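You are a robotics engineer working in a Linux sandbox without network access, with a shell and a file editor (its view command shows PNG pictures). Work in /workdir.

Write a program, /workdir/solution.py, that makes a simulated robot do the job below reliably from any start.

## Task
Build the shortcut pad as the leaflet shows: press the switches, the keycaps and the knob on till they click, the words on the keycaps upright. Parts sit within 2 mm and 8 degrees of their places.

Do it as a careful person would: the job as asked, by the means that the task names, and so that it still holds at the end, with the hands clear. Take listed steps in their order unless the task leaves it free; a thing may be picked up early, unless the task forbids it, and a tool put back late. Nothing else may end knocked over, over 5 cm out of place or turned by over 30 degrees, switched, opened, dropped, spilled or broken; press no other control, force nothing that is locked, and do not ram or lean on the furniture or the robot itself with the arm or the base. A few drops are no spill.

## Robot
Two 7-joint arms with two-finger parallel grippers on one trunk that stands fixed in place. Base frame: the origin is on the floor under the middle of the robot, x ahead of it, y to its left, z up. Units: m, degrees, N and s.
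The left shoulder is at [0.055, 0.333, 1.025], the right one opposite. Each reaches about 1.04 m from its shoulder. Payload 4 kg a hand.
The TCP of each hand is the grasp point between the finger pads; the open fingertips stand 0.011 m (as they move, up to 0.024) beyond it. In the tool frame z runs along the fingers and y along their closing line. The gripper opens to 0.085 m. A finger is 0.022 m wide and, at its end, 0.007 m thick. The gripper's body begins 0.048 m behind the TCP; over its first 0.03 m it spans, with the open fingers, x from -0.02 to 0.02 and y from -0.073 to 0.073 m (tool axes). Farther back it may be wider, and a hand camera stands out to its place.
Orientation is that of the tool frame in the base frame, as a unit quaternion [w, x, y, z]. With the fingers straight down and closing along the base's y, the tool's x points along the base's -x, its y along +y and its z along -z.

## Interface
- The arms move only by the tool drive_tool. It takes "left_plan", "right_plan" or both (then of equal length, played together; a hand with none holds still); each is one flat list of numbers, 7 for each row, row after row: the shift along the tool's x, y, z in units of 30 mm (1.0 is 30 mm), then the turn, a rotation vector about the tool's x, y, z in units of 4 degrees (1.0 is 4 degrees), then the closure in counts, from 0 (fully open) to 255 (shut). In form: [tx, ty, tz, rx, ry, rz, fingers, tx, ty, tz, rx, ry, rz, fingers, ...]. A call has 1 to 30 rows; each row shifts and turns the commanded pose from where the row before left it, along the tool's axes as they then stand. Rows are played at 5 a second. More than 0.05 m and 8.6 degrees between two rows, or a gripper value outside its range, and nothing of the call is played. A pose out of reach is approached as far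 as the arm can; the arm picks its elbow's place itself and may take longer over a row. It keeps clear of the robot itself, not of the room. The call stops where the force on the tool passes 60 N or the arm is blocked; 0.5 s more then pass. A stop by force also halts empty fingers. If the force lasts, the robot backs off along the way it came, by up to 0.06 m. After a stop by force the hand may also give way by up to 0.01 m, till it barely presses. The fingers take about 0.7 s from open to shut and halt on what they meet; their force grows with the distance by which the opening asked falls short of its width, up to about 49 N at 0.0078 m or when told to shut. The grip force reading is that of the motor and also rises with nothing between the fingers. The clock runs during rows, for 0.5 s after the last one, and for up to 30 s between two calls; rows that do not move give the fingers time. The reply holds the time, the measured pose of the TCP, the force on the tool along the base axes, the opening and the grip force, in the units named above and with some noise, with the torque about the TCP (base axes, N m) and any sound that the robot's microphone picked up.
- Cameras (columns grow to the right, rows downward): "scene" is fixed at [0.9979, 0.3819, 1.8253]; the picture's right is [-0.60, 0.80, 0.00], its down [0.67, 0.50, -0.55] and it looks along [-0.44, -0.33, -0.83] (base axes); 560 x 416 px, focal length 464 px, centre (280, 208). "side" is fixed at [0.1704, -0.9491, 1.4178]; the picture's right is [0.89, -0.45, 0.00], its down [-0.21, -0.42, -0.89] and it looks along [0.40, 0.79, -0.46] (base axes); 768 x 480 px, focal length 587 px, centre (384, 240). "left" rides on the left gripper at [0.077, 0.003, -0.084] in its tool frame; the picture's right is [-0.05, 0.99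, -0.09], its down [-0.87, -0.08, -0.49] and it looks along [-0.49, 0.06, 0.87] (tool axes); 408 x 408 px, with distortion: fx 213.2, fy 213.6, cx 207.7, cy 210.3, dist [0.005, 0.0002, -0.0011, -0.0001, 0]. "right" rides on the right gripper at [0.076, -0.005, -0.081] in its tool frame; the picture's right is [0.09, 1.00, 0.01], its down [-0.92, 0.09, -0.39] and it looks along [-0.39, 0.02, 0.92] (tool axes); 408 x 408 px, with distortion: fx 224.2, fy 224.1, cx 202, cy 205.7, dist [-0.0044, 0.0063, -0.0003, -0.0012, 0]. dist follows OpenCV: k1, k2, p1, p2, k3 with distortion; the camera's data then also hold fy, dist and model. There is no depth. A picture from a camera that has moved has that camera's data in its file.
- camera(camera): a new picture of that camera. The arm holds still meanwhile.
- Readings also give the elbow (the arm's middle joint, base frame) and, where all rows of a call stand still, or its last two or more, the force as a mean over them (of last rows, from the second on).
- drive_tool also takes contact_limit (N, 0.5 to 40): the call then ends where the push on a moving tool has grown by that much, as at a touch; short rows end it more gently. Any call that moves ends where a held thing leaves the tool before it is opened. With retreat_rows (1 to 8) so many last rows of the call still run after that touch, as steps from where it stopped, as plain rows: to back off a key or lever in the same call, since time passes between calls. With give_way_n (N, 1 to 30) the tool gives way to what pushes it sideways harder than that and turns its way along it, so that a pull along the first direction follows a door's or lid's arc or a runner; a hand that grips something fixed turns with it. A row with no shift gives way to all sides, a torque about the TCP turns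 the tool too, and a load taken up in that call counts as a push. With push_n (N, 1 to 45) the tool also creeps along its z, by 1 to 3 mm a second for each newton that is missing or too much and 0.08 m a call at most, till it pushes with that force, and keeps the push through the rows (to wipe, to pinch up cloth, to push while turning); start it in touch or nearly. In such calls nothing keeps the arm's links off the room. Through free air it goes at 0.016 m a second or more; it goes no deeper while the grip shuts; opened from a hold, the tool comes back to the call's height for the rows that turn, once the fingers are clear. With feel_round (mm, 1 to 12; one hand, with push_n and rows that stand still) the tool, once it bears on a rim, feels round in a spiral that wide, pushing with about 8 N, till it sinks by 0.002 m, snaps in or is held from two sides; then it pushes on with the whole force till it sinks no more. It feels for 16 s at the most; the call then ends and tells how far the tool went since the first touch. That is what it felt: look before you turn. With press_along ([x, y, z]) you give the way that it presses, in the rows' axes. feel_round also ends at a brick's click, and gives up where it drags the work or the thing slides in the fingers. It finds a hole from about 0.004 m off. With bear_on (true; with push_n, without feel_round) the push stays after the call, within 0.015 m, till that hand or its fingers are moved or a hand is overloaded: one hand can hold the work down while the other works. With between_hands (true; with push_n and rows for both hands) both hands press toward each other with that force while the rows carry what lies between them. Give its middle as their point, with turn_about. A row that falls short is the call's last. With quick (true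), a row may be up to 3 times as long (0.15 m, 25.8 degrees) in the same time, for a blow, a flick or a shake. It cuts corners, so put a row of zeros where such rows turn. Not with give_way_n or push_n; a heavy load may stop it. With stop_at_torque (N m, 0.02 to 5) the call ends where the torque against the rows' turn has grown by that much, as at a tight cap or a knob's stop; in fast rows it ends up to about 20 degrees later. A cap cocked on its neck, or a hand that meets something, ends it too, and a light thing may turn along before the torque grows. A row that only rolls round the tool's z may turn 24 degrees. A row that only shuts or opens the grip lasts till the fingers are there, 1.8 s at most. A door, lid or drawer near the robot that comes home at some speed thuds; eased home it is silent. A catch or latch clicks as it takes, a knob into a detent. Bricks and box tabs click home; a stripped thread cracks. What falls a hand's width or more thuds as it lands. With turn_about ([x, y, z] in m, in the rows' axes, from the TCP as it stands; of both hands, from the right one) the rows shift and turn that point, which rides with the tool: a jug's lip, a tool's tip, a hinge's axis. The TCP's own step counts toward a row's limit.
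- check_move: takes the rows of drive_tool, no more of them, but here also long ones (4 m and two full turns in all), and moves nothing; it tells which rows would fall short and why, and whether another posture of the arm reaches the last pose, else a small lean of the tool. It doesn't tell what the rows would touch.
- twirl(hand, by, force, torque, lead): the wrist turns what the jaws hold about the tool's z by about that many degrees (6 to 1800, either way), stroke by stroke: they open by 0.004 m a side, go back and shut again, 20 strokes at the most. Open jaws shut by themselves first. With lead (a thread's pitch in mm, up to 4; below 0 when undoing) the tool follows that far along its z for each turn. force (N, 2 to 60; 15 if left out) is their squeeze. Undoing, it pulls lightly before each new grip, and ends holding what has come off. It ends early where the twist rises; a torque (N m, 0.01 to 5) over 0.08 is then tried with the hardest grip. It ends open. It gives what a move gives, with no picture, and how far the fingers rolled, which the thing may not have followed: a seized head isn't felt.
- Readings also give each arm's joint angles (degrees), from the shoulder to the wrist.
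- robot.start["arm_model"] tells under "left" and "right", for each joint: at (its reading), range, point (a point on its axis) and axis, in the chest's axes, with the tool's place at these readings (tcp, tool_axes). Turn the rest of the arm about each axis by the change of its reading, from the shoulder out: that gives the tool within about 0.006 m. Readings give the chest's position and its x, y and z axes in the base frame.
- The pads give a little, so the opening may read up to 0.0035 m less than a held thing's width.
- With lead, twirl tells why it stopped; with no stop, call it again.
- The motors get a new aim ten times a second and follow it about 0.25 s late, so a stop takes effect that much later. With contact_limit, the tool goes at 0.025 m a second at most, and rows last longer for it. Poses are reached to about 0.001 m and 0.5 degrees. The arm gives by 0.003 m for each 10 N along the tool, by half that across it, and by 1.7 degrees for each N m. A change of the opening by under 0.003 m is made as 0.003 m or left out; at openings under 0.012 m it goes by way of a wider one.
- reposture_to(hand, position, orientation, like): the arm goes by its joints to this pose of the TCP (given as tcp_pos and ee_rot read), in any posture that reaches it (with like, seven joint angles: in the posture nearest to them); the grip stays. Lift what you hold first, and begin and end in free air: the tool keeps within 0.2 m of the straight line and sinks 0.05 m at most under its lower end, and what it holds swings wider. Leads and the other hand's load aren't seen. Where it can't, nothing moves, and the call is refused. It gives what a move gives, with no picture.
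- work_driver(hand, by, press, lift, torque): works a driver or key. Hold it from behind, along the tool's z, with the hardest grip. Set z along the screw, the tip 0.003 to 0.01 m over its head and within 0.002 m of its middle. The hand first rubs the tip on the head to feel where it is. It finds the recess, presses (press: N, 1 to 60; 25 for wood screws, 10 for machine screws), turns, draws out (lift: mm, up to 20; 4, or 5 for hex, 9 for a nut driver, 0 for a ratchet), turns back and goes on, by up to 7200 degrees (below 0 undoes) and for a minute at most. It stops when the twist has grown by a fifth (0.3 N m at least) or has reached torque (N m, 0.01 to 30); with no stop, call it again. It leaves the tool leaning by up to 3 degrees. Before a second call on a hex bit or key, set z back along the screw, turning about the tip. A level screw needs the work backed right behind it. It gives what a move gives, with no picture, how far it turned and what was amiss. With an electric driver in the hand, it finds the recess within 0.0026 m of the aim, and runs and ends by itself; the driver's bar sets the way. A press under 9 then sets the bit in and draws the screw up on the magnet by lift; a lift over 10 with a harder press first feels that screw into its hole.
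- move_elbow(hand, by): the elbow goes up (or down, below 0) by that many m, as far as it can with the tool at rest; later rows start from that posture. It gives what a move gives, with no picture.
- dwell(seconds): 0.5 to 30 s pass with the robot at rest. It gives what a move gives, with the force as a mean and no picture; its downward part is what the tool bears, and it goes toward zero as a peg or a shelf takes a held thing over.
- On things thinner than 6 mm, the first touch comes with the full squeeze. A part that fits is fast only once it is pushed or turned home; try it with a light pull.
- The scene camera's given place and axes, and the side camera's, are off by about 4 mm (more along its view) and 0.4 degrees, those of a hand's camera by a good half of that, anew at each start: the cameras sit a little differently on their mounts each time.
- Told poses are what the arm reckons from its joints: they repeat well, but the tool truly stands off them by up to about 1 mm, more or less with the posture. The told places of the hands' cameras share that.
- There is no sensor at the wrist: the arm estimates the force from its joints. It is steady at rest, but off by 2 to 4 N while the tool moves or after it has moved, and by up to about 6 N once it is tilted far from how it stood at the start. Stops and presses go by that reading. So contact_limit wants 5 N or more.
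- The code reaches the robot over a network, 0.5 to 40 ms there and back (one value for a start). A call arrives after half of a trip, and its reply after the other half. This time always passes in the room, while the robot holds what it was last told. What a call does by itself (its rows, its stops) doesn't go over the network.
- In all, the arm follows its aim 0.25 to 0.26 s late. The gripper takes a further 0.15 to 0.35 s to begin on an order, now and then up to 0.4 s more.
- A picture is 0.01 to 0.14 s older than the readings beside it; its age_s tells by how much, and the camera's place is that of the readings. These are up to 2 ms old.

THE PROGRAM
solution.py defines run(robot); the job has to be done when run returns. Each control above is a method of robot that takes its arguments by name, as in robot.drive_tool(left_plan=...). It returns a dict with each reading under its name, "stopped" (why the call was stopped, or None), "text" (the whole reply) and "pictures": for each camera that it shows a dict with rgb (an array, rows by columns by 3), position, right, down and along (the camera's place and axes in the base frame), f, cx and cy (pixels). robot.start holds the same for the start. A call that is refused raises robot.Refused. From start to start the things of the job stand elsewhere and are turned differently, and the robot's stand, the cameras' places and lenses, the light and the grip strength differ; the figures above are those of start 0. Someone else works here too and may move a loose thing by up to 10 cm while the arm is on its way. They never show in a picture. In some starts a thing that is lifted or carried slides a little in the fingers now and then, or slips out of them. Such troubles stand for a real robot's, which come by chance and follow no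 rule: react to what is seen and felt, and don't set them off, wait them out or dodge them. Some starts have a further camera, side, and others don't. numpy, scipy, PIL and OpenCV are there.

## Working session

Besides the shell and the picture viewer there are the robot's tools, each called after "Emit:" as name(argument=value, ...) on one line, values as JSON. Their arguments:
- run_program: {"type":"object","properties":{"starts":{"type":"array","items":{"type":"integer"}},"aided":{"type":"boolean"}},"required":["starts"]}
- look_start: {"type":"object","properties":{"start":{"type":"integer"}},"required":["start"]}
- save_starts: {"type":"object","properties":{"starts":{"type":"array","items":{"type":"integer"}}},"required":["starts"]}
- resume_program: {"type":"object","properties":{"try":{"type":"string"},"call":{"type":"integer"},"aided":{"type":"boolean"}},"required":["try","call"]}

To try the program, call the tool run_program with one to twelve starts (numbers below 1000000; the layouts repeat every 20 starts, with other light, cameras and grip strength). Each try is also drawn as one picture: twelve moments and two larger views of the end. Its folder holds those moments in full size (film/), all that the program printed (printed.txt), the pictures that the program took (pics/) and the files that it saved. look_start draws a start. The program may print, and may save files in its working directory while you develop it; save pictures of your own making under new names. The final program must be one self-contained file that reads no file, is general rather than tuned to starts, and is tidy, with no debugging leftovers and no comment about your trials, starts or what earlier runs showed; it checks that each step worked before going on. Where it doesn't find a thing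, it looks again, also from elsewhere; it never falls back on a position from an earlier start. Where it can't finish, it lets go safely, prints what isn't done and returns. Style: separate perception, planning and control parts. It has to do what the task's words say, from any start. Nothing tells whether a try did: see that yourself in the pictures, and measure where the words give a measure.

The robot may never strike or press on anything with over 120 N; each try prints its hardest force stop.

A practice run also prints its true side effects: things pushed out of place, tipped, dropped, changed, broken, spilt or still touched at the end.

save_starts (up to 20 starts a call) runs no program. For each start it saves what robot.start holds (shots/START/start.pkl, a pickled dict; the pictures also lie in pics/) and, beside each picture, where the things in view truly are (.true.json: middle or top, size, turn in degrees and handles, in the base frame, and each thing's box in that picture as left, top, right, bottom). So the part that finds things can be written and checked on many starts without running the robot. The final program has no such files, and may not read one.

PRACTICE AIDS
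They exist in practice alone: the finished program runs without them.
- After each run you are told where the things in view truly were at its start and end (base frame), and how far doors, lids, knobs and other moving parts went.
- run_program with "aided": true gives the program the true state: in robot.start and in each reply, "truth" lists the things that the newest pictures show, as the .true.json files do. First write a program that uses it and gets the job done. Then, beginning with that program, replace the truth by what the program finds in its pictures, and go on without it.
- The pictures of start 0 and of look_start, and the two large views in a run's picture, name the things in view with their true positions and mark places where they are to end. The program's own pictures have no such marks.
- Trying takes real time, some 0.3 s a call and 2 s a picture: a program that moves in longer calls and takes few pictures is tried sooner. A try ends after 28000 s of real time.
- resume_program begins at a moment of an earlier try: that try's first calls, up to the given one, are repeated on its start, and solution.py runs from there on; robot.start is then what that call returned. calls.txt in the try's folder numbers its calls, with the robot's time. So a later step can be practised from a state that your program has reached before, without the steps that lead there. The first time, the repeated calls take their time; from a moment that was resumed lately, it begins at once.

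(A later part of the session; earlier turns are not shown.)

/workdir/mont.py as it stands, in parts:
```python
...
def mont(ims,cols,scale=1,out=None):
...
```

View /workdir/pics/a.png

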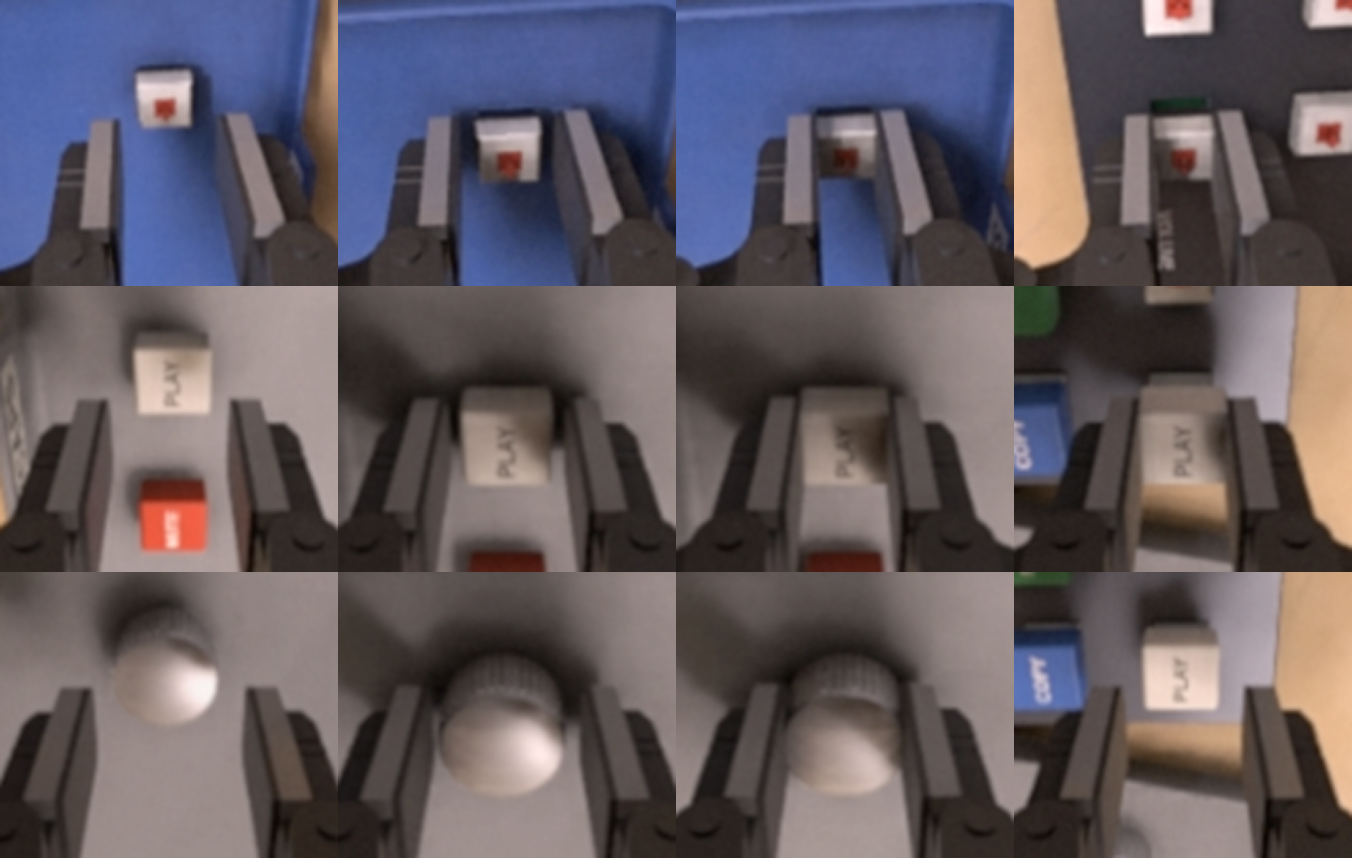

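```bash
cd /workdir && ls && for f in src/*.py; do echo "=== $f"; cat $f; done
```

```text
build.py
casemed.npy
dev.py
e1.py
e2.py
e3.py
exp_base.py
expc.py
fitgeo.py
geo.py
mont.py
pics
runs
shots
solution.py
src
start0
=== src/10_base.py
import itertools
from dataclasses import dataclass, field

import cv2
import numpy as np
from scipy.ndimage import gaussian_filter1d
from scipy.optimize import least_squares
from scipy.spatial.transform import Rotation

MM = 1e-3
UP = np.array([0.0, 0.0, 1.0])
DOWN = np.diag([-1.0, 1.0, -1.0])


def spin(degrees):
    """Rotation about the vertical."""
    c, s = np.cos(np.radians(degrees)), np.sin(np.radians(degrees))
    return np.array([[c, -s, 0.0], [s, c, 0.0], [0.0, 0.0, 1.0]])


def wrap(angle, period=360.0):
    return (angle + period / 2) % period - period / 2


def heading(vector):
    return float(np.degrees(np.arctan2(vector[1], vector[0])))


def flat(vector):
    """Length of a vector as seen from above."""
    return float(np.hypot(vector[0], vector[1]))


def at_height(point, z):
    return np.array([point[0], point[1], z])


@dataclass
class Pose:
    """An upright frame: its origin and its turn about the vertical, in degrees."""
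    pos: np.ndarray
    yaw: float

    def world(self, points):
        return np.asarray(points, float) @ spin(self.yaw).T + self.pos

    def local(self, points):
        return (np.asarray(points, float) - self.pos) @ spin(self.yaw)

    def moved(self, x=0.0, y=0.0, z=0.0, yaw=0.0):
        return Pose(self.world([x, y, z]), self.yaw + yaw)

=== src/30_view.py
class View:
    """A picture with its camera; mount corrects a hand camera's told place (mm, degrees)."""

    def __init__(self, picture, tool_axes=DOWN, mount=np.zeros(6)):
        self.picture, self.tool_axes = picture, tool_axes
        told = np.array([picture["right"], picture["down"], picture["along"]], float).T
        self.axes = told @ Rotation.from_rotvec(mount[3:], degrees=True).as_matrix()
        self.pos = np.asarray(picture["position"], float) + tool_axes @ mount[:3] * MM
        self.focal = np.array([picture["f"], picture.get("fy", picture["f"])], float)
        self.centre = np.array([picture["cx"], picture["cy"]], float) - 0.5
        self.dist = np.asarray(picture.get("dist", np.zeros(5)), float)
        self.size = np.array(picture["rgb"].shape[1::-1])

    def remounted(self, mount):
        return View(self.picture, self.tool_axes, mount)

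    def project(self, points):
        p = (np.asarray(points, float) - self.pos) @ self.axes
        depth = np.maximum(p[..., 2], 1e-3)
        x, y = np.clip(p[..., 0] / depth, -2, 2), np.clip(p[..., 1] / depth, -2, 2)
        k1, k2, p1, p2, k3 = self.dist
        r2 = x * x + y * y
        r = np.minimum(r2, 2.5)
        gain = 1 + r * (k1 + r * (k2 + r * k3))
        u = x * gain + 2 * p1 * x * y + p2 * (r2 + 2 * x * x)
        v = y * gain + p1 * (r2 + 2 * y * y) + 2 * p2 * x * y
        return np.stack([u, v], -1) * self.focal + self.centre

    def shows(self, pixels, margin=2):
        return ((pixels > margin) & (pixels < self.size - 1 - margin)).all(-1)

    def sample(self, pixels, image=None):
        """Colours at an array of pixel positions."""
        image = self.picture["rgb"].astype(np.float32) if image is None else image
        grid = pixels.reshape(len(pixels), -1, 2).astype(np.float32)
        values = cv2.remap(image, grid[..., 0], grid[..., 1], cv2.INTER_CUBIC,
                           borderMode=cv2.BORDER_REPLICATE)
        return values.reshape(pixels.shape[:-1] + image.shape[2:])

    def plan(self, frame, size, step, image=None):
        """The level plane of a frame as seen from above, and where the picture covers it."""
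        pixels = self.project(plan_points(frame, size, step))
        return self.sample(pixels, image), self.shows(pixels)


def plan_points(frame, size, step):
    """World points of a plan: its columns run along the frame's x and its rows against y."""
    nx, ny = (int(round(side / step)) for side in size)
    x = (np.arange(nx) - (nx - 1) / 2) * step
    y = ((ny - 1) / 2 - np.arange(ny)) * step
    return frame.world(np.stack(np.broadcast_arrays(x[None], y[:, None], 0.0), -1))


def outline(length, width, spacing, inset):
    """Points round a rectangle and the outward normal at each."""
    points, normals = [], []
    for nx, ny in ((1, 0), (-1, 0), (0, 1), (0, -1)):
        half = (width if nx else length) / 2 - inset
        for t in np.linspace(-half, half, int(2 * half / spacing) + 1):
            points.append([nx * length / 2 + t * abs(ny), ny * width / 2 + t * abs(nx), 0.0])
            normals.append([nx, ny, 0.0])
    return np.array(points), np.array(normals)


def seek_edges(view, points, normals, reach, image=None, along=2):
    """The strongest edge within reach pixels across each of some level model edges."""
    pixels = view.project(points)
    tangent = view.project(points + np.cross(normals, UP) * MM) - pixels
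    tangent /= np.linalg.norm(tangent, axis=1, keepdims=True) + 1e-9
    across = tangent[:, ::-1] * [1, -1]
    outward = view.project(points + normals * MM) - pixels
    across *= np.sign((outward * across).sum(1, keepdims=True))
    steps = np.arange(-reach - 2, reach + 2.01, 0.25)
    probes = (pixels[:, None, None] + steps[None, :, None, None] * across[:, None, None]
              + np.arange(-along, along + 1)[None, None, :, None] * tangent[:, None, None])
    profile = view.sample(probes, image).mean(2).reshape(len(points), len(steps), -1)
    slope = 4 * np.linalg.norm(gaussian_filter1d(profile, 2.5, axis=1, order=1), axis=2)
    peak = slope[:, 8:-8].argmax(1) + 8
    before, best, after = (slope[np.arange(len(peak)), peak + k] for k in (-1, 0, 1))
    offset = steps[peak] + 0.125 * (before - after) / np.minimum(before - 2 * best + after, -1e-6)
    real = (best >= before) & (best >= after) & view.shows(pixels, reach + 3)
    return pixels + np.where(real, offset, 0)[:, None] * across, across, best * real

=== src/60_arm.py
WRIST_HEIGHT = 0.3095


class Arm:
    """One arm with its fingers pointing down: moves, grips and takes pictures."""

    def __init__(self, robot, side):
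        self.robot, self.side, self.reply = robot, side, robot.start
        self.sense = 1 if side == "left" else -1
        self.shoulder = np.array([0.06, 0.33 * self.sense, 1.025])
        self.counts = 0
        self.mount = np.zeros(6)
        self.heard = ""
        self.aim, self.aim_axes = self.pos, self.axes
        self.yaw = heading(-self.axes[:, 0])

    @property
    def pos(self):
        return np.array(self.reply[self.side + "_tcp_pos"], float)

    @property
    def axes(self):
        w, x, y, z = self.reply[self.side + "_ee_rot"]
        return Rotation.from_quat([x, y, z, w]).as_matrix()

    @property
    def opening(self):
        return self.reply[self.side + "_opening"]

    @property
    def force(self):
        return np.array(self.reply[self.side + "_ft_force"], float)

    def stretch(self, pos):
        """Distance from the shoulder to the wrist with the TCP at pos."""
        return float(np.linalg.norm(pos + WRIST_HEIGHT * UP - self.shoulder))

    def resync(self):
        self.aim, self.aim_axes = self.pos, self.axes
        self.yaw += wrap(heading(-self.axes[:, 0]) - self.yaw)

    def drive(self, rows, **options):
        for first in range(0, len(rows), 30):
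            plan = [float(value) for row in rows[first:first + 30] for value in row]
            self.reply = self.robot.drive_tool(**{self.side + "_plan": plan}, **options)
            if self.reply["stopped"] or "out of reach" in self.reply["text"]:
                self.resync()
                return False
        return True

    def still(self, count=1):
        return [[0, 0, 0, 0, 0, 0, self.counts]] * count

    def rows_to(self, pos, yaw, step):
        count = int(np.ceil(max(1, np.linalg.norm(pos - self.aim) / step, abs(yaw - self.yaw) / 8)))
        rows = []
        for k in range(1, count + 1):
            axes = spin(self.yaw + (yaw - self.yaw) * k / count) @ DOWN
            shift = self.aim_axes.T @ (pos - self.aim) / count / 0.03
            turn = Rotation.from_matrix(self.aim_axes.T @ axes).as_rotvec(degrees=True) / 4
            rows.append([*shift, *turn, self.counts])
            self.aim_axes = axes
        self.aim, self.yaw = np.array(pos, float), yaw
        return rows

    def move(self, pos, yaw=None, step=0.03, rest=1, **options):
        rows = self.rows_to(np.asarray(pos, float), self.yaw if yaw is None else yaw, step)
        return self.drive(rows + self.still(rest), **options)

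    def go(self, pos, yaw=None, step=0.03, rest=1):
        """A move through free air, with its arrival checked."""
        yaw = self.yaw if yaw is None else yaw
        for _ in range(3):
            self.move(pos, yaw, step, rest)
            twist = Rotation.from_matrix(self.axes.T @ spin(yaw) @ DOWN).magnitude()
            if np.linalg.norm(self.pos - pos) < 2.5 * MM and np.degrees(twist) < 1.2:
                return
            self.resync()
        raise RuntimeError(f"the {self.side} hand did not get to {np.round(pos, 3)} " + self.reply["text"])

    def grip(self, opening):
        self.counts = int(np.clip(round(255 * (1 - opening / 0.085)), 0, 255))
        self.drive(self.still())

    def look(self):
        picture = self.robot.camera(camera=self.side)["pictures"][self.side]
        return View(picture, self.axes, self.mount)
```

```bash
cd /workdir && cat expc.py && echo ======= && cat e3.py && cat build.py dev.py mont.py
```

```text
import pickle
CASE=(0.1752,0.0934); TIP=0.0246
def fit_case(views,case,mount,free,reaches=(10,6,3,3)):
    P,N=outline(*CASE,4*MM,3*MM)
    x=np.r_[case.pos/MM,case.yaw,mount]; free=np.array(free)
    for r in reaches:
        c=Pose(x[:3]*MM,x[3]); obs=[]
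        for v in views:
            v=v.remounted(x[4:]); W=c.world(P); n=N@spin(c.yaw).T
            q,a,s=seek_edges(v,W,n,r); ok=(s>8)&(((v.pos-W)*n).sum(1)<0); obs.append((v,P[ok],q[ok],a[ok]))
        def res(y):
            z=x.copy(); z[free]=y; c=Pose(z[:3]*MM,z[3])
            return np.concatenate([((v.remounted(z[4:]).project(c.world(p))-q)*a).sum(1) for v,p,q,a in obs])
        sol=least_squares(res,x[free],loss='cauchy',f_scale=r/8); x[free]=sol.x
    return Pose(x[:3]*MM,x[3]),x[4:],np.median(abs(sol.fun))
SH=[]
def keep(arm,tag,**k):
    v=arm.look(); SH.append(dict(tag=tag,pic=v.picture,axes=arm.axes,mount=arm.mount.copy(),pos=arm.pos,side=arm.side,opening=arm.opening,**{a:((b.pos,b.yaw) if isinstance(b,Pose) else b) for a,b in k.items()})); pickle.dump(SH,open('shots.pkl','wb')); return v
def log(arm,tag,ref=None):
    base=('time','left_','right_','chest','head','left joints','right joints')
    print(tag,'d',np.round((arm.pos-(arm.aim if ref is None else ref))/MM,1),'F',arm.force,'op',arm.opening,[l[:200] for l in arm.reply['text'].split('\n') if not l.startswith(base)])
def calib(arm,case):
    views=[]; y=case.yaw+90; s=arm.sense
    for rho,dx,dy,h in ((10,0,-0.03,.05),(90,0.04,0,.05),(90,-0.04,0,.05),(180,0.04,0,.05),(180,-0.04,0,.09),(270,0,0,.05),(180,0,0,.05)):
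        yaw=y+s*rho; p=case.world([dx,dy,h])+spin(yaw)@[0.078,0,0]
        while arm.stretch(p)>0.725: p=p+(arm.shoulder-p)*[1,1,0]*.01
        arm.go(p,yaw,rest=2); views.append(keep(arm,'cal'))
    case,arm.mount,e=fit_case(views,case,arm.mount,[0,1,2,3,4,5,7,8,9])
    arm.grip(0); arm.move(case.world([.04,0.0,.04]),y+s*90); arm.move(case.world([.04,0.0,TIP-0.004]),step=0.003,rest=2); log(arm,'touch')
    dz=arm.pos[2]-TIP-case.pos[2]; arm.mount[2]-=dz/MM; case.pos[2]+=dz
    arm.move(case.world([.04,0.0,.06]))
    print('calib',case,arm.mount.round(2),e)
    return case
def truth(robot,n,T=None):
    return [Pose(np.r_[x['centre'][:2],x['foot_top_z'][0]],x['yaw']) for x in (T or robot.start['truth']) if x['name']==n]
def run(robot):
    import traceback
    try: main(robot)
    except Exception: print(traceback.format_exc())
    print('\n'*3000)
def fit_top(view,pose,size,h,round_=False):
    if round_:
        a=np.radians(np.arange(0,360,8)); N=np.c_[np.cos(a),np.sin(a),0*a]; P=N*size/2
    else: P,N=outline(size,size,1*MM,2.5*MM)
    P=P+[0,0,h]; x=np.r_[pose.pos[:2]/MM,pose.yaw,0]
    mk=lambda x:Pose(np.r_[x[:2]*MM,pose.pos[2]],x[2])
    for r in (5,3,2):
        c=mk(x); q,a,s=seek_edges(view,c.world(P),N@spin(c.yaw).T,r,along=1); ok=s>4
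        x=least_squares(lambda x:np.r_[((view.project(mk(x).world(P+N*x[3]*MM))-q)*a).sum(1)[ok],(x[2]-pose.yaw)*.01],x,loss='cauchy',f_scale=r/6).x
    return mk(x)
def settle(arm,p,n=4):
    arm.go(p,rest=2); tgt=np.array(p)
    for i in range(n):
        e=tgt-arm.pos
        if flat(e)<0.3*MM and abs(e[2])<0.4*MM: break
        arm.move(arm.aim+0.7*e,rest=2)
    print('  settle',i,np.round((arm.pos-tgt)/MM,1))
def pick(arm,p,size,h,tip,y0,round_=False):
    y=near(arm,p.pos,0,1e-9,180); arm.grip(size+0.007)
    arm.go(at_height(arm.pos,p.pos[2]+0.085)); arm.go(p.pos+spin(y)@[0.078,0,0.075],y); arm.go(p.pos+spin(y)@[0.078,0,0.05],y,rest=2)
    p=fit_top(keep(arm,'nadir',part=p),p,size,h,round_); y=y0+wrap(p.yaw-y0,90)
    arm.go(p.pos+[0,0,0.055],y); keep(arm,'over',part=p); arm.move(p.pos+[0,0,TIP+tip],step=0.006,rest=2)
    settle(arm,p.pos+[0,0,TIP+tip]); keep(arm,'down',part=p); arm.grip(0); log(arm,'grip')
    off=Pose(arm.pos,y).local(p.pos); off[1]=0; keep(arm,'held',part=p); print('  off',off/MM)
    arm.go(at_height(arm.pos,p.pos[2]+0.075)); return off,y-p.yaw
def near(arm,p,yaw,period,rho):
    base=heading(p-arm.shoulder)+arm.sense*rho
    return base+wrap(yaw-base,period)
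def tr(arm,name,p):
    T=[x for x in arm.reply['truth'] if x['name']==name]
    x=min(T,key=lambda x:flat(np.array(x['centre'])-p)); return {k:v for k,v in x.items() if k not in('name','size')}
_d=Arm.drive
def drive(self,rows,**o):
    ok=_d(self,rows,**o)
    base=('time','left_','right_','chest','head pan','left joints','right joints','stops so')
    l=[l[:330] for l in self.reply['text'].split('\n') if not l.startswith(base)]
    if l: print('     >>',l)
    return ok
Arm.drive=drive
def log(arm,tag,ref=None,*a):
    print(tag,'d',np.round((arm.pos-(arm.aim if ref is None else ref))/MM,1),'F',arm.force,'op',arm.opening,*a)
=======
def main(robot):
    L,R=Arm(robot,'left'),Arm(robot,'right')
    c0=truth(robot,'shortcut pad case')[0]; c0.pos[2]+=0.019
    L.move([0.35,0.35,1.15])
    R.move(c0.world([0,0,.1])); case=calib(R,c0)
    sw=truth(robot,'key switch')[::-1]
    seats=[(x,y) for y in (.0185,-.0185) for x in (-.0596,-.0227,.0142)]
    for k in range(6):
        sw[k].pos[2]=case.pos[2]-.0155
        off,_=pick(R,sw[k],.0155,.0115,.0065,-90)
        seat=case.world([*seats[k],0]); y=near(R,seat,case.yaw,90,90); tgt=seat-spin(y)@off
        R.go(tgt+[0,0,.025],y); settle(R,tgt+[0,0,.002]); keep(R,'hover',case=case)
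        R.drive(R.still(5),push_n=25,feel_round=3); log(R,' feel',tgt)
        R.resync(); R.grip(0.023); R.go(tgt+[0,0,.03]); 
    R.go(at_height(R.pos,1.0)); R.go([0.4,-0.3,1.05],-90)
    L.go(c0.world([0,0,.1]),60)
    case=calib(L,case)
    seats.append((.061,0))
    for k,(n,dx,dy) in enumerate((('blue',0,0),('green',.8,0),('yellow',0,.8),('white',1.5,0),('red',0,-1.5),('purple',-2,1.5),('knob',0,0))):
        name='volume knob' if k==6 else n+' keycap'; print('===',name,dx,dy)
        p=truth(robot,name)[0]; p.pos[2]=case.pos[2]-.0155
        off,rel=pick(L,p,*((.0263,.017,.005,90,True) if k==6 else (.0196,.011,.003,90)))
        seat=case.world([*seats[k],0.0115]); y=near(L,seat,case.yaw+rel,360 if k<6 else 90,165); tgt=seat-spin(y)@off+spin(y)@[dx*MM,dy*MM,0]
        L.go(tgt+[0,0,.015],y); settle(L,tgt+[0,0,.003]); keep(L,'hover',case=case)
        a=L.aim.copy(); t=lambda:list(tr(L,name,seat).values())
        for d in (5,8,11,14)+((18,22) if k==6 else ()):
            L.move(a-[0,0,d*MM],step=0.001,rest=2); log(L,' down %d'%d,tgt,t())
        L.drive(L.still(5),push_n=25,feel_round=4); log(L,' feel',tgt,t())
        L.drive(L.still(10),push_n=40); log(L,' push',tgt,t())
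        L.resync(); L.grip(L.opening+0.007); log(L,'open',tgt,t()); L.go(tgt+[0,0,.025]); keep(L,'placed',case=case)
    y=near(L,case.pos,case.yaw,90,180);L.go(case.world([0,0,.06])+spin(y)@[0.078,0,0],y,rest=2); keep(L,'end',case=case)
import sys,glob
parts=sorted(glob.glob('src/*.py'))
s='\n'.join(open(p).read() for p in parts+sys.argv[1:])
open('solution.py','w').write(s.rstrip('\n')+'\n')
import glob,pickle,sys
exec('\n'.join(open(p).read() for p in sorted(glob.glob('/workdir/src/*.py'))))
from mont import mont
def V(s): return View(s['pic'],s['axes'],s['mount'])
def bgr(im,g=0.8): return (255*(np.clip(im,0,255)/255)**g).astype(np.uint8)[...,::-1].copy()
import sys,cv2,numpy as np
# usage: mont.py out cols scale files...
def mont(ims,cols,scale=1,out=None):
    ims=[cv2.imread(i) if isinstance(i,str) else i for i in ims]
    ims=[i if i.ndim==3 else cv2.cvtColor(i,cv2.COLOR_GRAY2BGR) for i in ims]
    ims=[cv2.resize(i,None,fx=scale,fy=scale,interpolation=cv2.INTER_CUBIC if scale>1 else cv2.INTER_AREA) for i in ims]
    H=max(i.shape[0] for i in ims);W=max(i.shape[1] for i in ims)
    rows=(len(ims)+cols-1)//cols
    M=np.zeros((rows*H,cols*W,3),np.uint8)
    for k,i in enumerate(ims): M[k//cols*H:k//cols*H+i.shape[0],k%cols*W:k%cols*W+i.shape[1]]=i
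    if out: cv2.imwrite(out,M)
    return M
if __name__=='__main__': mont(sys.argv[4:],int(sys.argv[2]),float(sys.argv[3]),sys.argv[1])
```

View /workdir/start0/pics/000_scene.png

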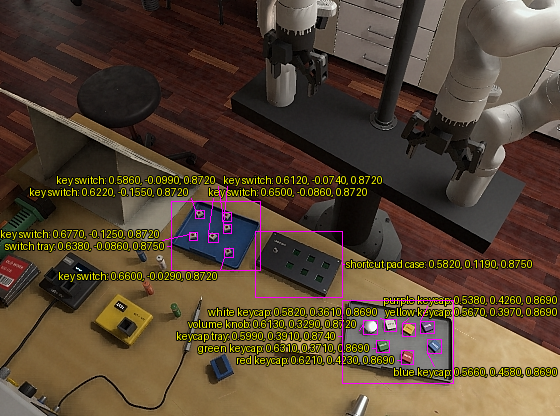

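```bash
cd /workdir && ls shots/0 shots/0/pics runs runs/011_start13 && cat shots/0/pics/000_left.true.json | head -c 2500; python3 - <<'E'
import glob
from mont import mont
mont([f'shots/{i}/pics/000_{s}.png' for i in range(0,8) for s in ('left','right')],4,1,'pics/m.png')
E
```

```text
runs:
002_start17
003_start17
004_start17
005_start17
006_start17
007_start17
008_start17
009_start18
010_start18
011_start13

runs/011_start13:
calls.txt
film
film.png
pics
printed.txt
shots.pkl
solution.py

shots/0:
pics
start.pkl

shots/0/pics:
000_left.json
000_left.png
000_left.true.json
000_right.json
000_right.png
000_right.true.json
000_scene.json
000_scene.png
000_scene.true.json
000_side.json
000_side.png
000_side.true.json
{"time_s": 0.0, "things": [{"name": "shortcut pad case", "centre": [0.582, 0.119, 0.875], "size": [0.176, 0.094, 0.032], "yaw": -79.0, "tilt": 0, "foot_top_z": [0.859, 0.891], "box": [68, 222, 171, 274]}, {"name": "key switch", "centre": [0.66, -0.029, 0.872], "size": [0.017, 0.017, 0.017], "yaw": -116.0, "tilt": 0, "foot_top_z": [0.864, 0.881], "box": [58, 281, 64, 289]}, {"name": "key switch", "centre": [0.65, -0.086, 0.872], "size": [0.017, 0.017, 0.017], "yaw": -177.0, "tilt": 0, "foot_top_z": [0.864, 0.881], "box": [27, 281, 40, 290]}, {"name": "key switch", "centre": [0.677, -0.125, 0.872], "size": [0.017, 0.017, 0.017], "yaw": -42.0, "tilt": 0, "foot_top_z": [0.864, 0.881], "box": [15, 291, 27, 301]}, {"name": "key switch", "centre": [0.612, -0.074, 0.872], "size": [0.017, 0.017, 0.017], "yaw": -35.0, "tilt": 0, "foot_top_z": [0.864, 0.881], "box": [25, 267, 38, 278]}, {"name": "key switch", "centre": [0.586, -0.099, 0.872], "size": [0.017, 0.017, 0.017], "yaw": -81.0, "tilt": 0, "foot_top_z": [0.864, 0.881], "box": [5, 259, 21, 270]}, {"name": "key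 switch", "centre": [0.622, -0.155, 0.872], "size": [0.017, 0.017, 0.017], "yaw": -106.0, "tilt": 0, "foot_top_z": [0.864, 0.881]}, {"name": "blue keycap", "centre": [0.566, 0.458, 0.869], "size": [0.02, 0.02, 0.011], "yaw": -102.0, "tilt": 0, "foot_top_z": [0.863, 0.874]}, {"name": "green keycap", "centre": [0.631, 0.371, 0.869], "size": [0.02, 0.02, 0.011], "yaw": 143.0, "tilt": 0, "foot_top_z": [0.863, 0.874], "box": [235, 252, 248, 263]}, {"name": "yellow keycap", "centre": [0.567, 0.397, 0.869], "size": [0.02, 0.02, 0.011], "yaw": -88.0, "tilt": 0, "foot_top_z": [0.863, 0.874], "box": [249, 228, 260, 240]}, {"name": "white keycap", "centre": [0.582, 0.361, 0.869], "size": [0.02, 0.02, 0.011], "yaw": -41.0, "tilt": 0, "foot_top_z": [0.863, 0.874], "box": [231, 235, 244, 247]}, {"name": "red keycap", "centre": [0.621, 0.423, 0.869], "size": [0.02, 0.02, 0.011], "yaw": 100.0, "tilt": 0, "foot_top_z": [0.863, 0.874], "box": [259, 247, 269, 258]}, {"name": "purple keycap", "centre": [0.538, 0.426, 0.869], "size": [0.02, 0.02, 0.011], "yaw": 147.0, "tilt": 0, "foot_top_z": [0.863, 0.874], "box": [262, 214, 277, 227]}, {"name": "volume knob", "centre": [0.613, 0.329, 0.872], "size": [0.027, 0.027, 0.017], "yaw": 114.0, "tilt": 0, "foot_top_z": [0.863, 0.88], "box": [217, 248, 230, 262]}, {"name": "keycap tray", "centre": [0.599, 0.391, 0.874], "size": [0.223, 0.137, 0.03], "yaw": -64.0, "tilt": 0, "foot_top
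```

View /workdir/pics/m.png

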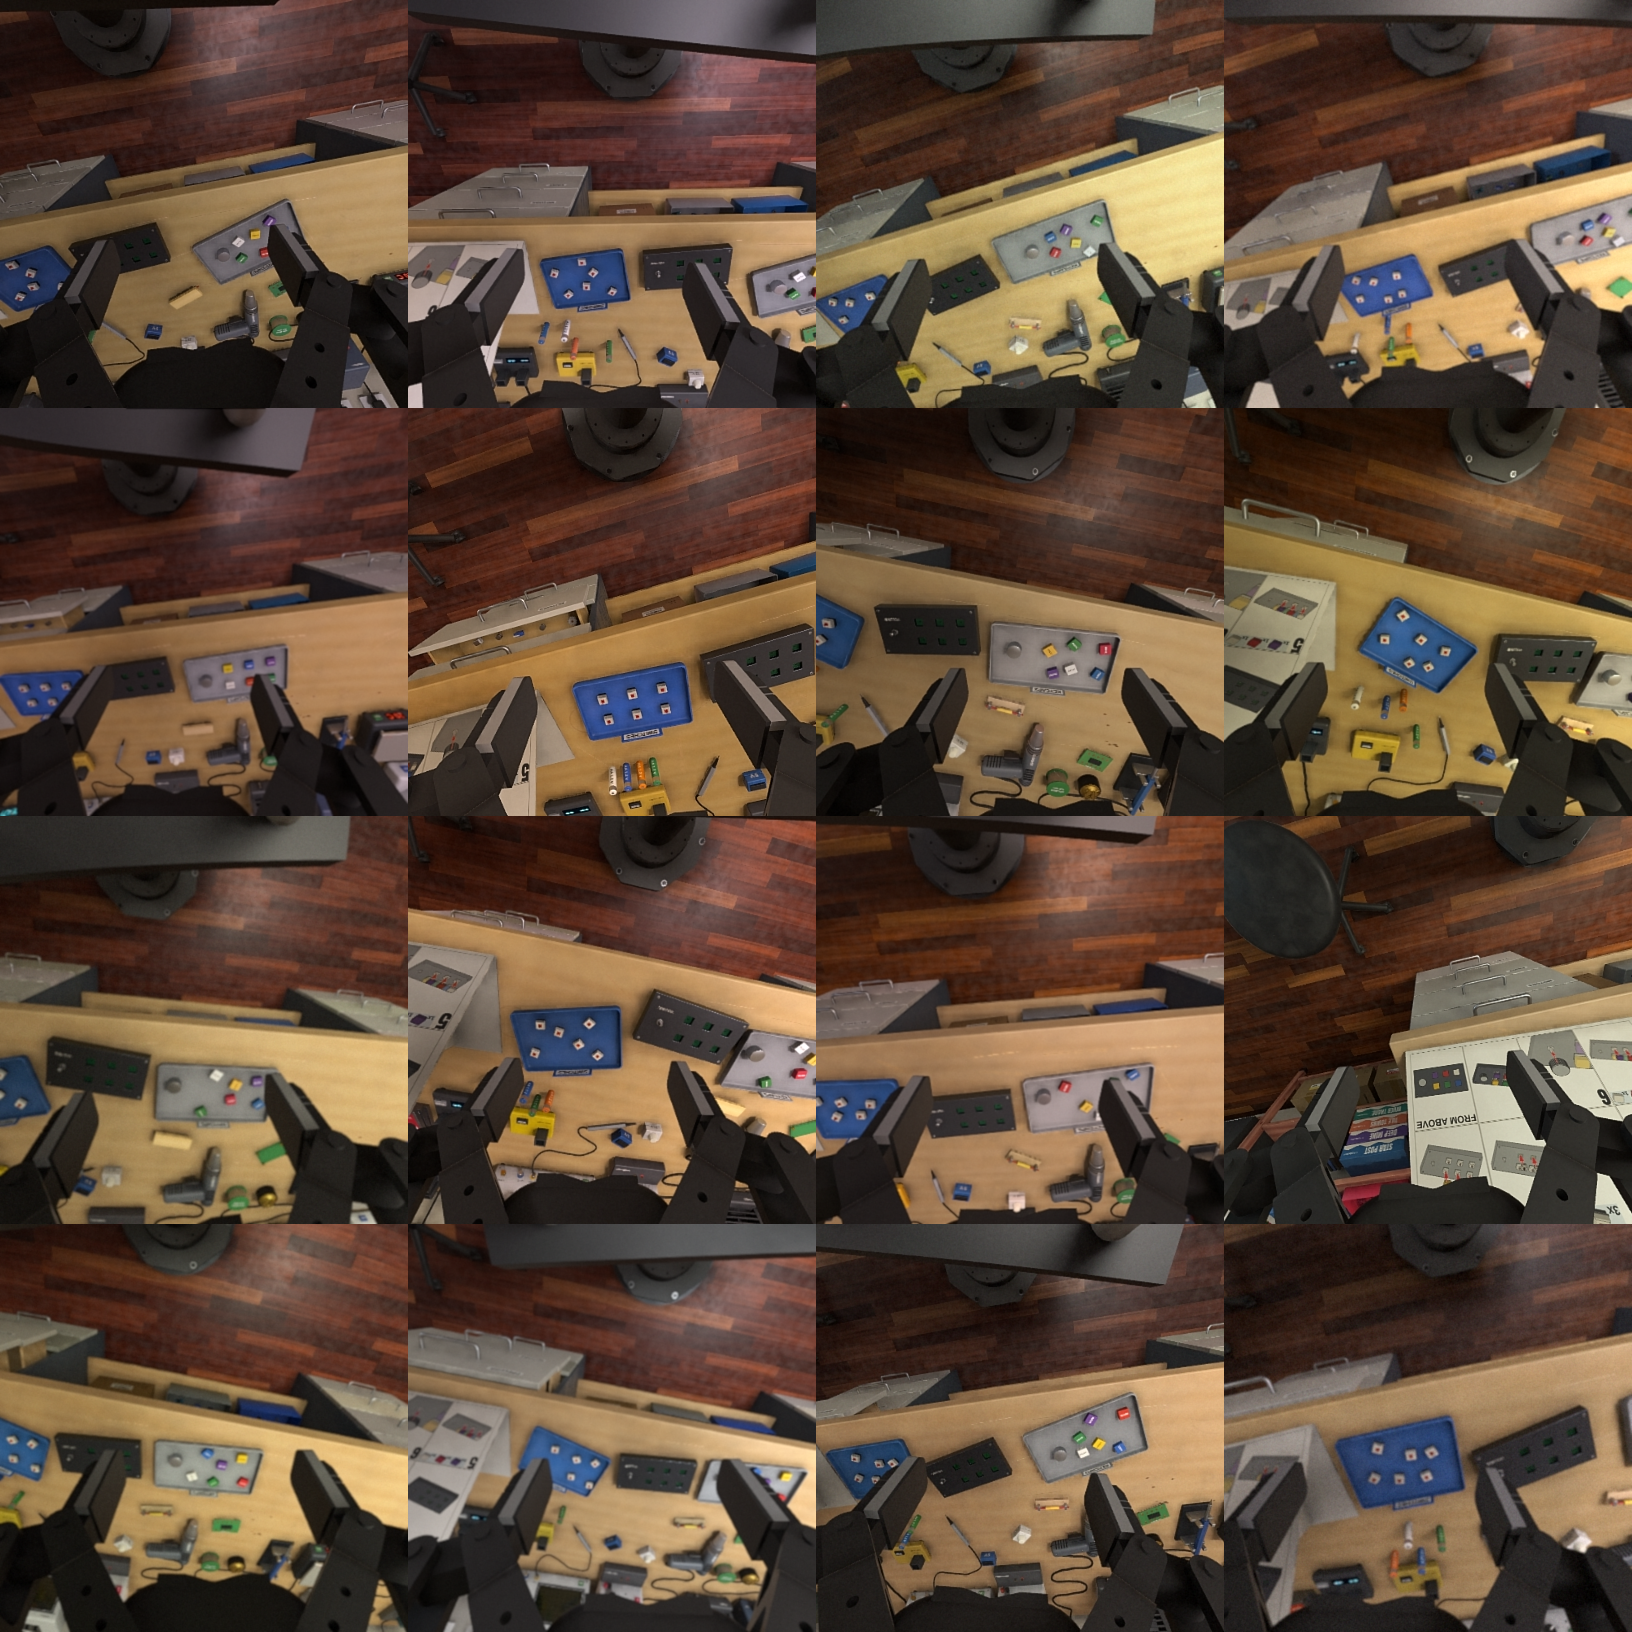

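```bash
cd /workdir && python3 - <<'E'
import pickle,json,numpy as np
for i in range(20):
    s=pickle.load(open(f'shots/{i}/start.pkl','rb'))
    T={}
    for c in ('scene','left','right'):
        for t in json.load(open(f'shots/{i}/pics/000_{c}.true.json'))['things']:
            T[(t['name'],tuple(t['centre']))]=t
    g=lambda n:[t for k,t in T.items() if k[0]==n]
    f=lambda n:' '.join(f"({t['centre'][0]:.3f},{t['centre'][1]:.3f},{t['yaw']:.0f})" for t in g(n))
    print(i,'L',np.round(s['left_tcp_pos'],2),'R',np.round(s['right_tcp_pos'],2),'cap',f('keycap tray'),'case',f('shortcut pad case'),'sw',f('switch tray'),list(s['pictures']))
print(set(k[0] for k in T))
print(s.keys())
E
```

```text
0 L [0.37 0.27 1.14] R [ 0.37 -0.06  1.17] cap (0.599,0.391,-64) case (0.582,0.119,-79) sw (0.638,-0.086,-75) ['scene', 'right', 'left', 'side']
1 L [0.34 0.16 1.19] R [ 0.36 -0.12  1.17] cap (0.559,0.247,-72) case (0.647,0.020,-67) sw  ['scene', 'right', 'left', 'side']
2 L [0.38 0.25 1.14] R [ 0.45 -0.1   1.12] cap (0.600,0.375,-76) case (0.627,0.136,-76) sw (0.691,-0.074,-82) ['scene', 'right', 'left', 'side']
3 L [0.54 0.06 1.13] R [ 0.46 -0.38  1.13] cap (0.694,0.085,-97) case (0.630,-0.137,-92) sw (0.612,-0.369,-123) ['scene', 'right', 'left', 'side']
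4 L [0.36 0.11 1.16] R [ 0.41 -0.21  1.11] cap  case (0.513,-0.049,-108) sw (0.543,-0.262,-86) ['scene', 'right', 'left', 'side']
5 L [0.4  0.23 1.15] R [ 0.47 -0.57  1.13] cap (0.641,0.386,-80) case (0.680,0.149,-81) sw  ['scene', 'right', 'left', 'side']
6 L [0.36 0.1  1.19] R [ 0.32 -0.19  1.2 ] cap (0.636,0.106,-97) case (0.600,-0.121,-96) sw  ['scene', 'right', 'left', 'side']
7 L [0.32 0.19 1.2 ] R [ 0.44 -0.12  1.11] cap  case (0.566,0.090,-60) sw (0.597,-0.117,-74) ['scene', 'right', 'left', 'side']
8 L [0.43 0.16 1.09] R [ 0.35 -0.14  1.2 ] cap (0.595,0.217,-83) case (0.573,-0.033,-72) sw (0.588,-0.247,-92) ['scene', 'right', 'left', 'side']
9 L [0.37 0.06 1.15] R [ 0.43 -0.33  1.13] cap  case (0.502,-0.108,-81) sw (0.531,-0.306,-86) ['scene', 'right', 'left', 'side']
10 L [0.45 0.11 1.07] R [ 0.34 -0.16  1.18] cap (0.567,0.175,-86) case (0.546,-0.067,-74) sw  ['scene', 'right', 'left', 'side']
11 L [0.45 0.1  1.13] R [ 0.4  -0.23  1.18] cap (0.626,0.139,-78) case (0.667,-0.127,-112) sw (0.600,-0.333,-107) ['scene', 'right', 'left', 'side']
12 L [0.46 0.02 1.17] R [ 0.34 -0.42  1.2 ] cap (0.625,0.021,-96) case (0.570,-0.243,-130) sw (0.505,-0.436,-117) ['scene', 'right', 'left', 'side']
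13 L [0.41 0.2  1.12] R [ 0.4  -0.22  1.12] cap (0.588,0.207,-88) case (0.627,-0.028,-74) sw (0.652,-0.237,-94) ['scene', 'right', 'left', 'side']
14 L [0.37 0.08 1.17] R [ 0.35 -0.3   1.2 ] cap (0.534,0.138,-113) case (0.512,-0.106,-109) sw (0.497,-0.332,-81) ['scene', 'right', 'left', 'side']
15 L [ 0.46 -0.01  1.17] R [ 0.42 -0.35  1.12] cap (0.635,0.037,-114) case (0.613,-0.202,-118) sw (0.552,-0.414,-106) ['scene', 'right', 'left', 'side']
16 L [0.33 0.18 1.18] R [ 0.34 -0.54  1.16] cap (0.605,0.299,-77) case (0.644,0.067,-85) sw  ['scene', 'right', 'left', 'side']
17 L [0.41 0.21 1.12] R [ 0.43 -0.15  1.1 ] cap (0.564,0.326,-80) case (0.582,0.089,-80) sw (0.632,-0.118,-84) ['scene', 'right', 'left', 'side']
18 L [0.42 0.19 1.14] R [ 0.35 -0.14  1.19] cap (0.512,0.254,-85) case (0.544,-0.004,-76) sw  ['scene', 'right', 'left', 'side']
19 L [0.36 0.1  1.16] R [ 0.41 -0.2   1.14] cap  case (0.591,-0.053,-108) sw (0.572,-0.270,-103) ['scene', 'right', 'left', 'side']
{'key switch', 'yellow keycap', 'blue keycap', 'volume knob', 'purple keycap', 'red keycap', 'white keycap', 'shortcut pad case', 'rechargeable battery', 'green keycap', 'switch tray'}
dict_keys(['stopped', 'text', 'time', 'left_tcp_pos', 'left_ee_rot', 'left_ft_force', 'left_torque', 'left_opening', 'left_grasp_force', 'left_joint angles', 'left_elbow', 'right_tcp_pos', 'right_ee_rot', 'right_ft_force', 'right_torque', 'right_opening', 'right_grasp_force', 'right_joint angles', 'right_elbow', 'chest position', 'chest axes', 'pictures', 'arm_model'])
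```

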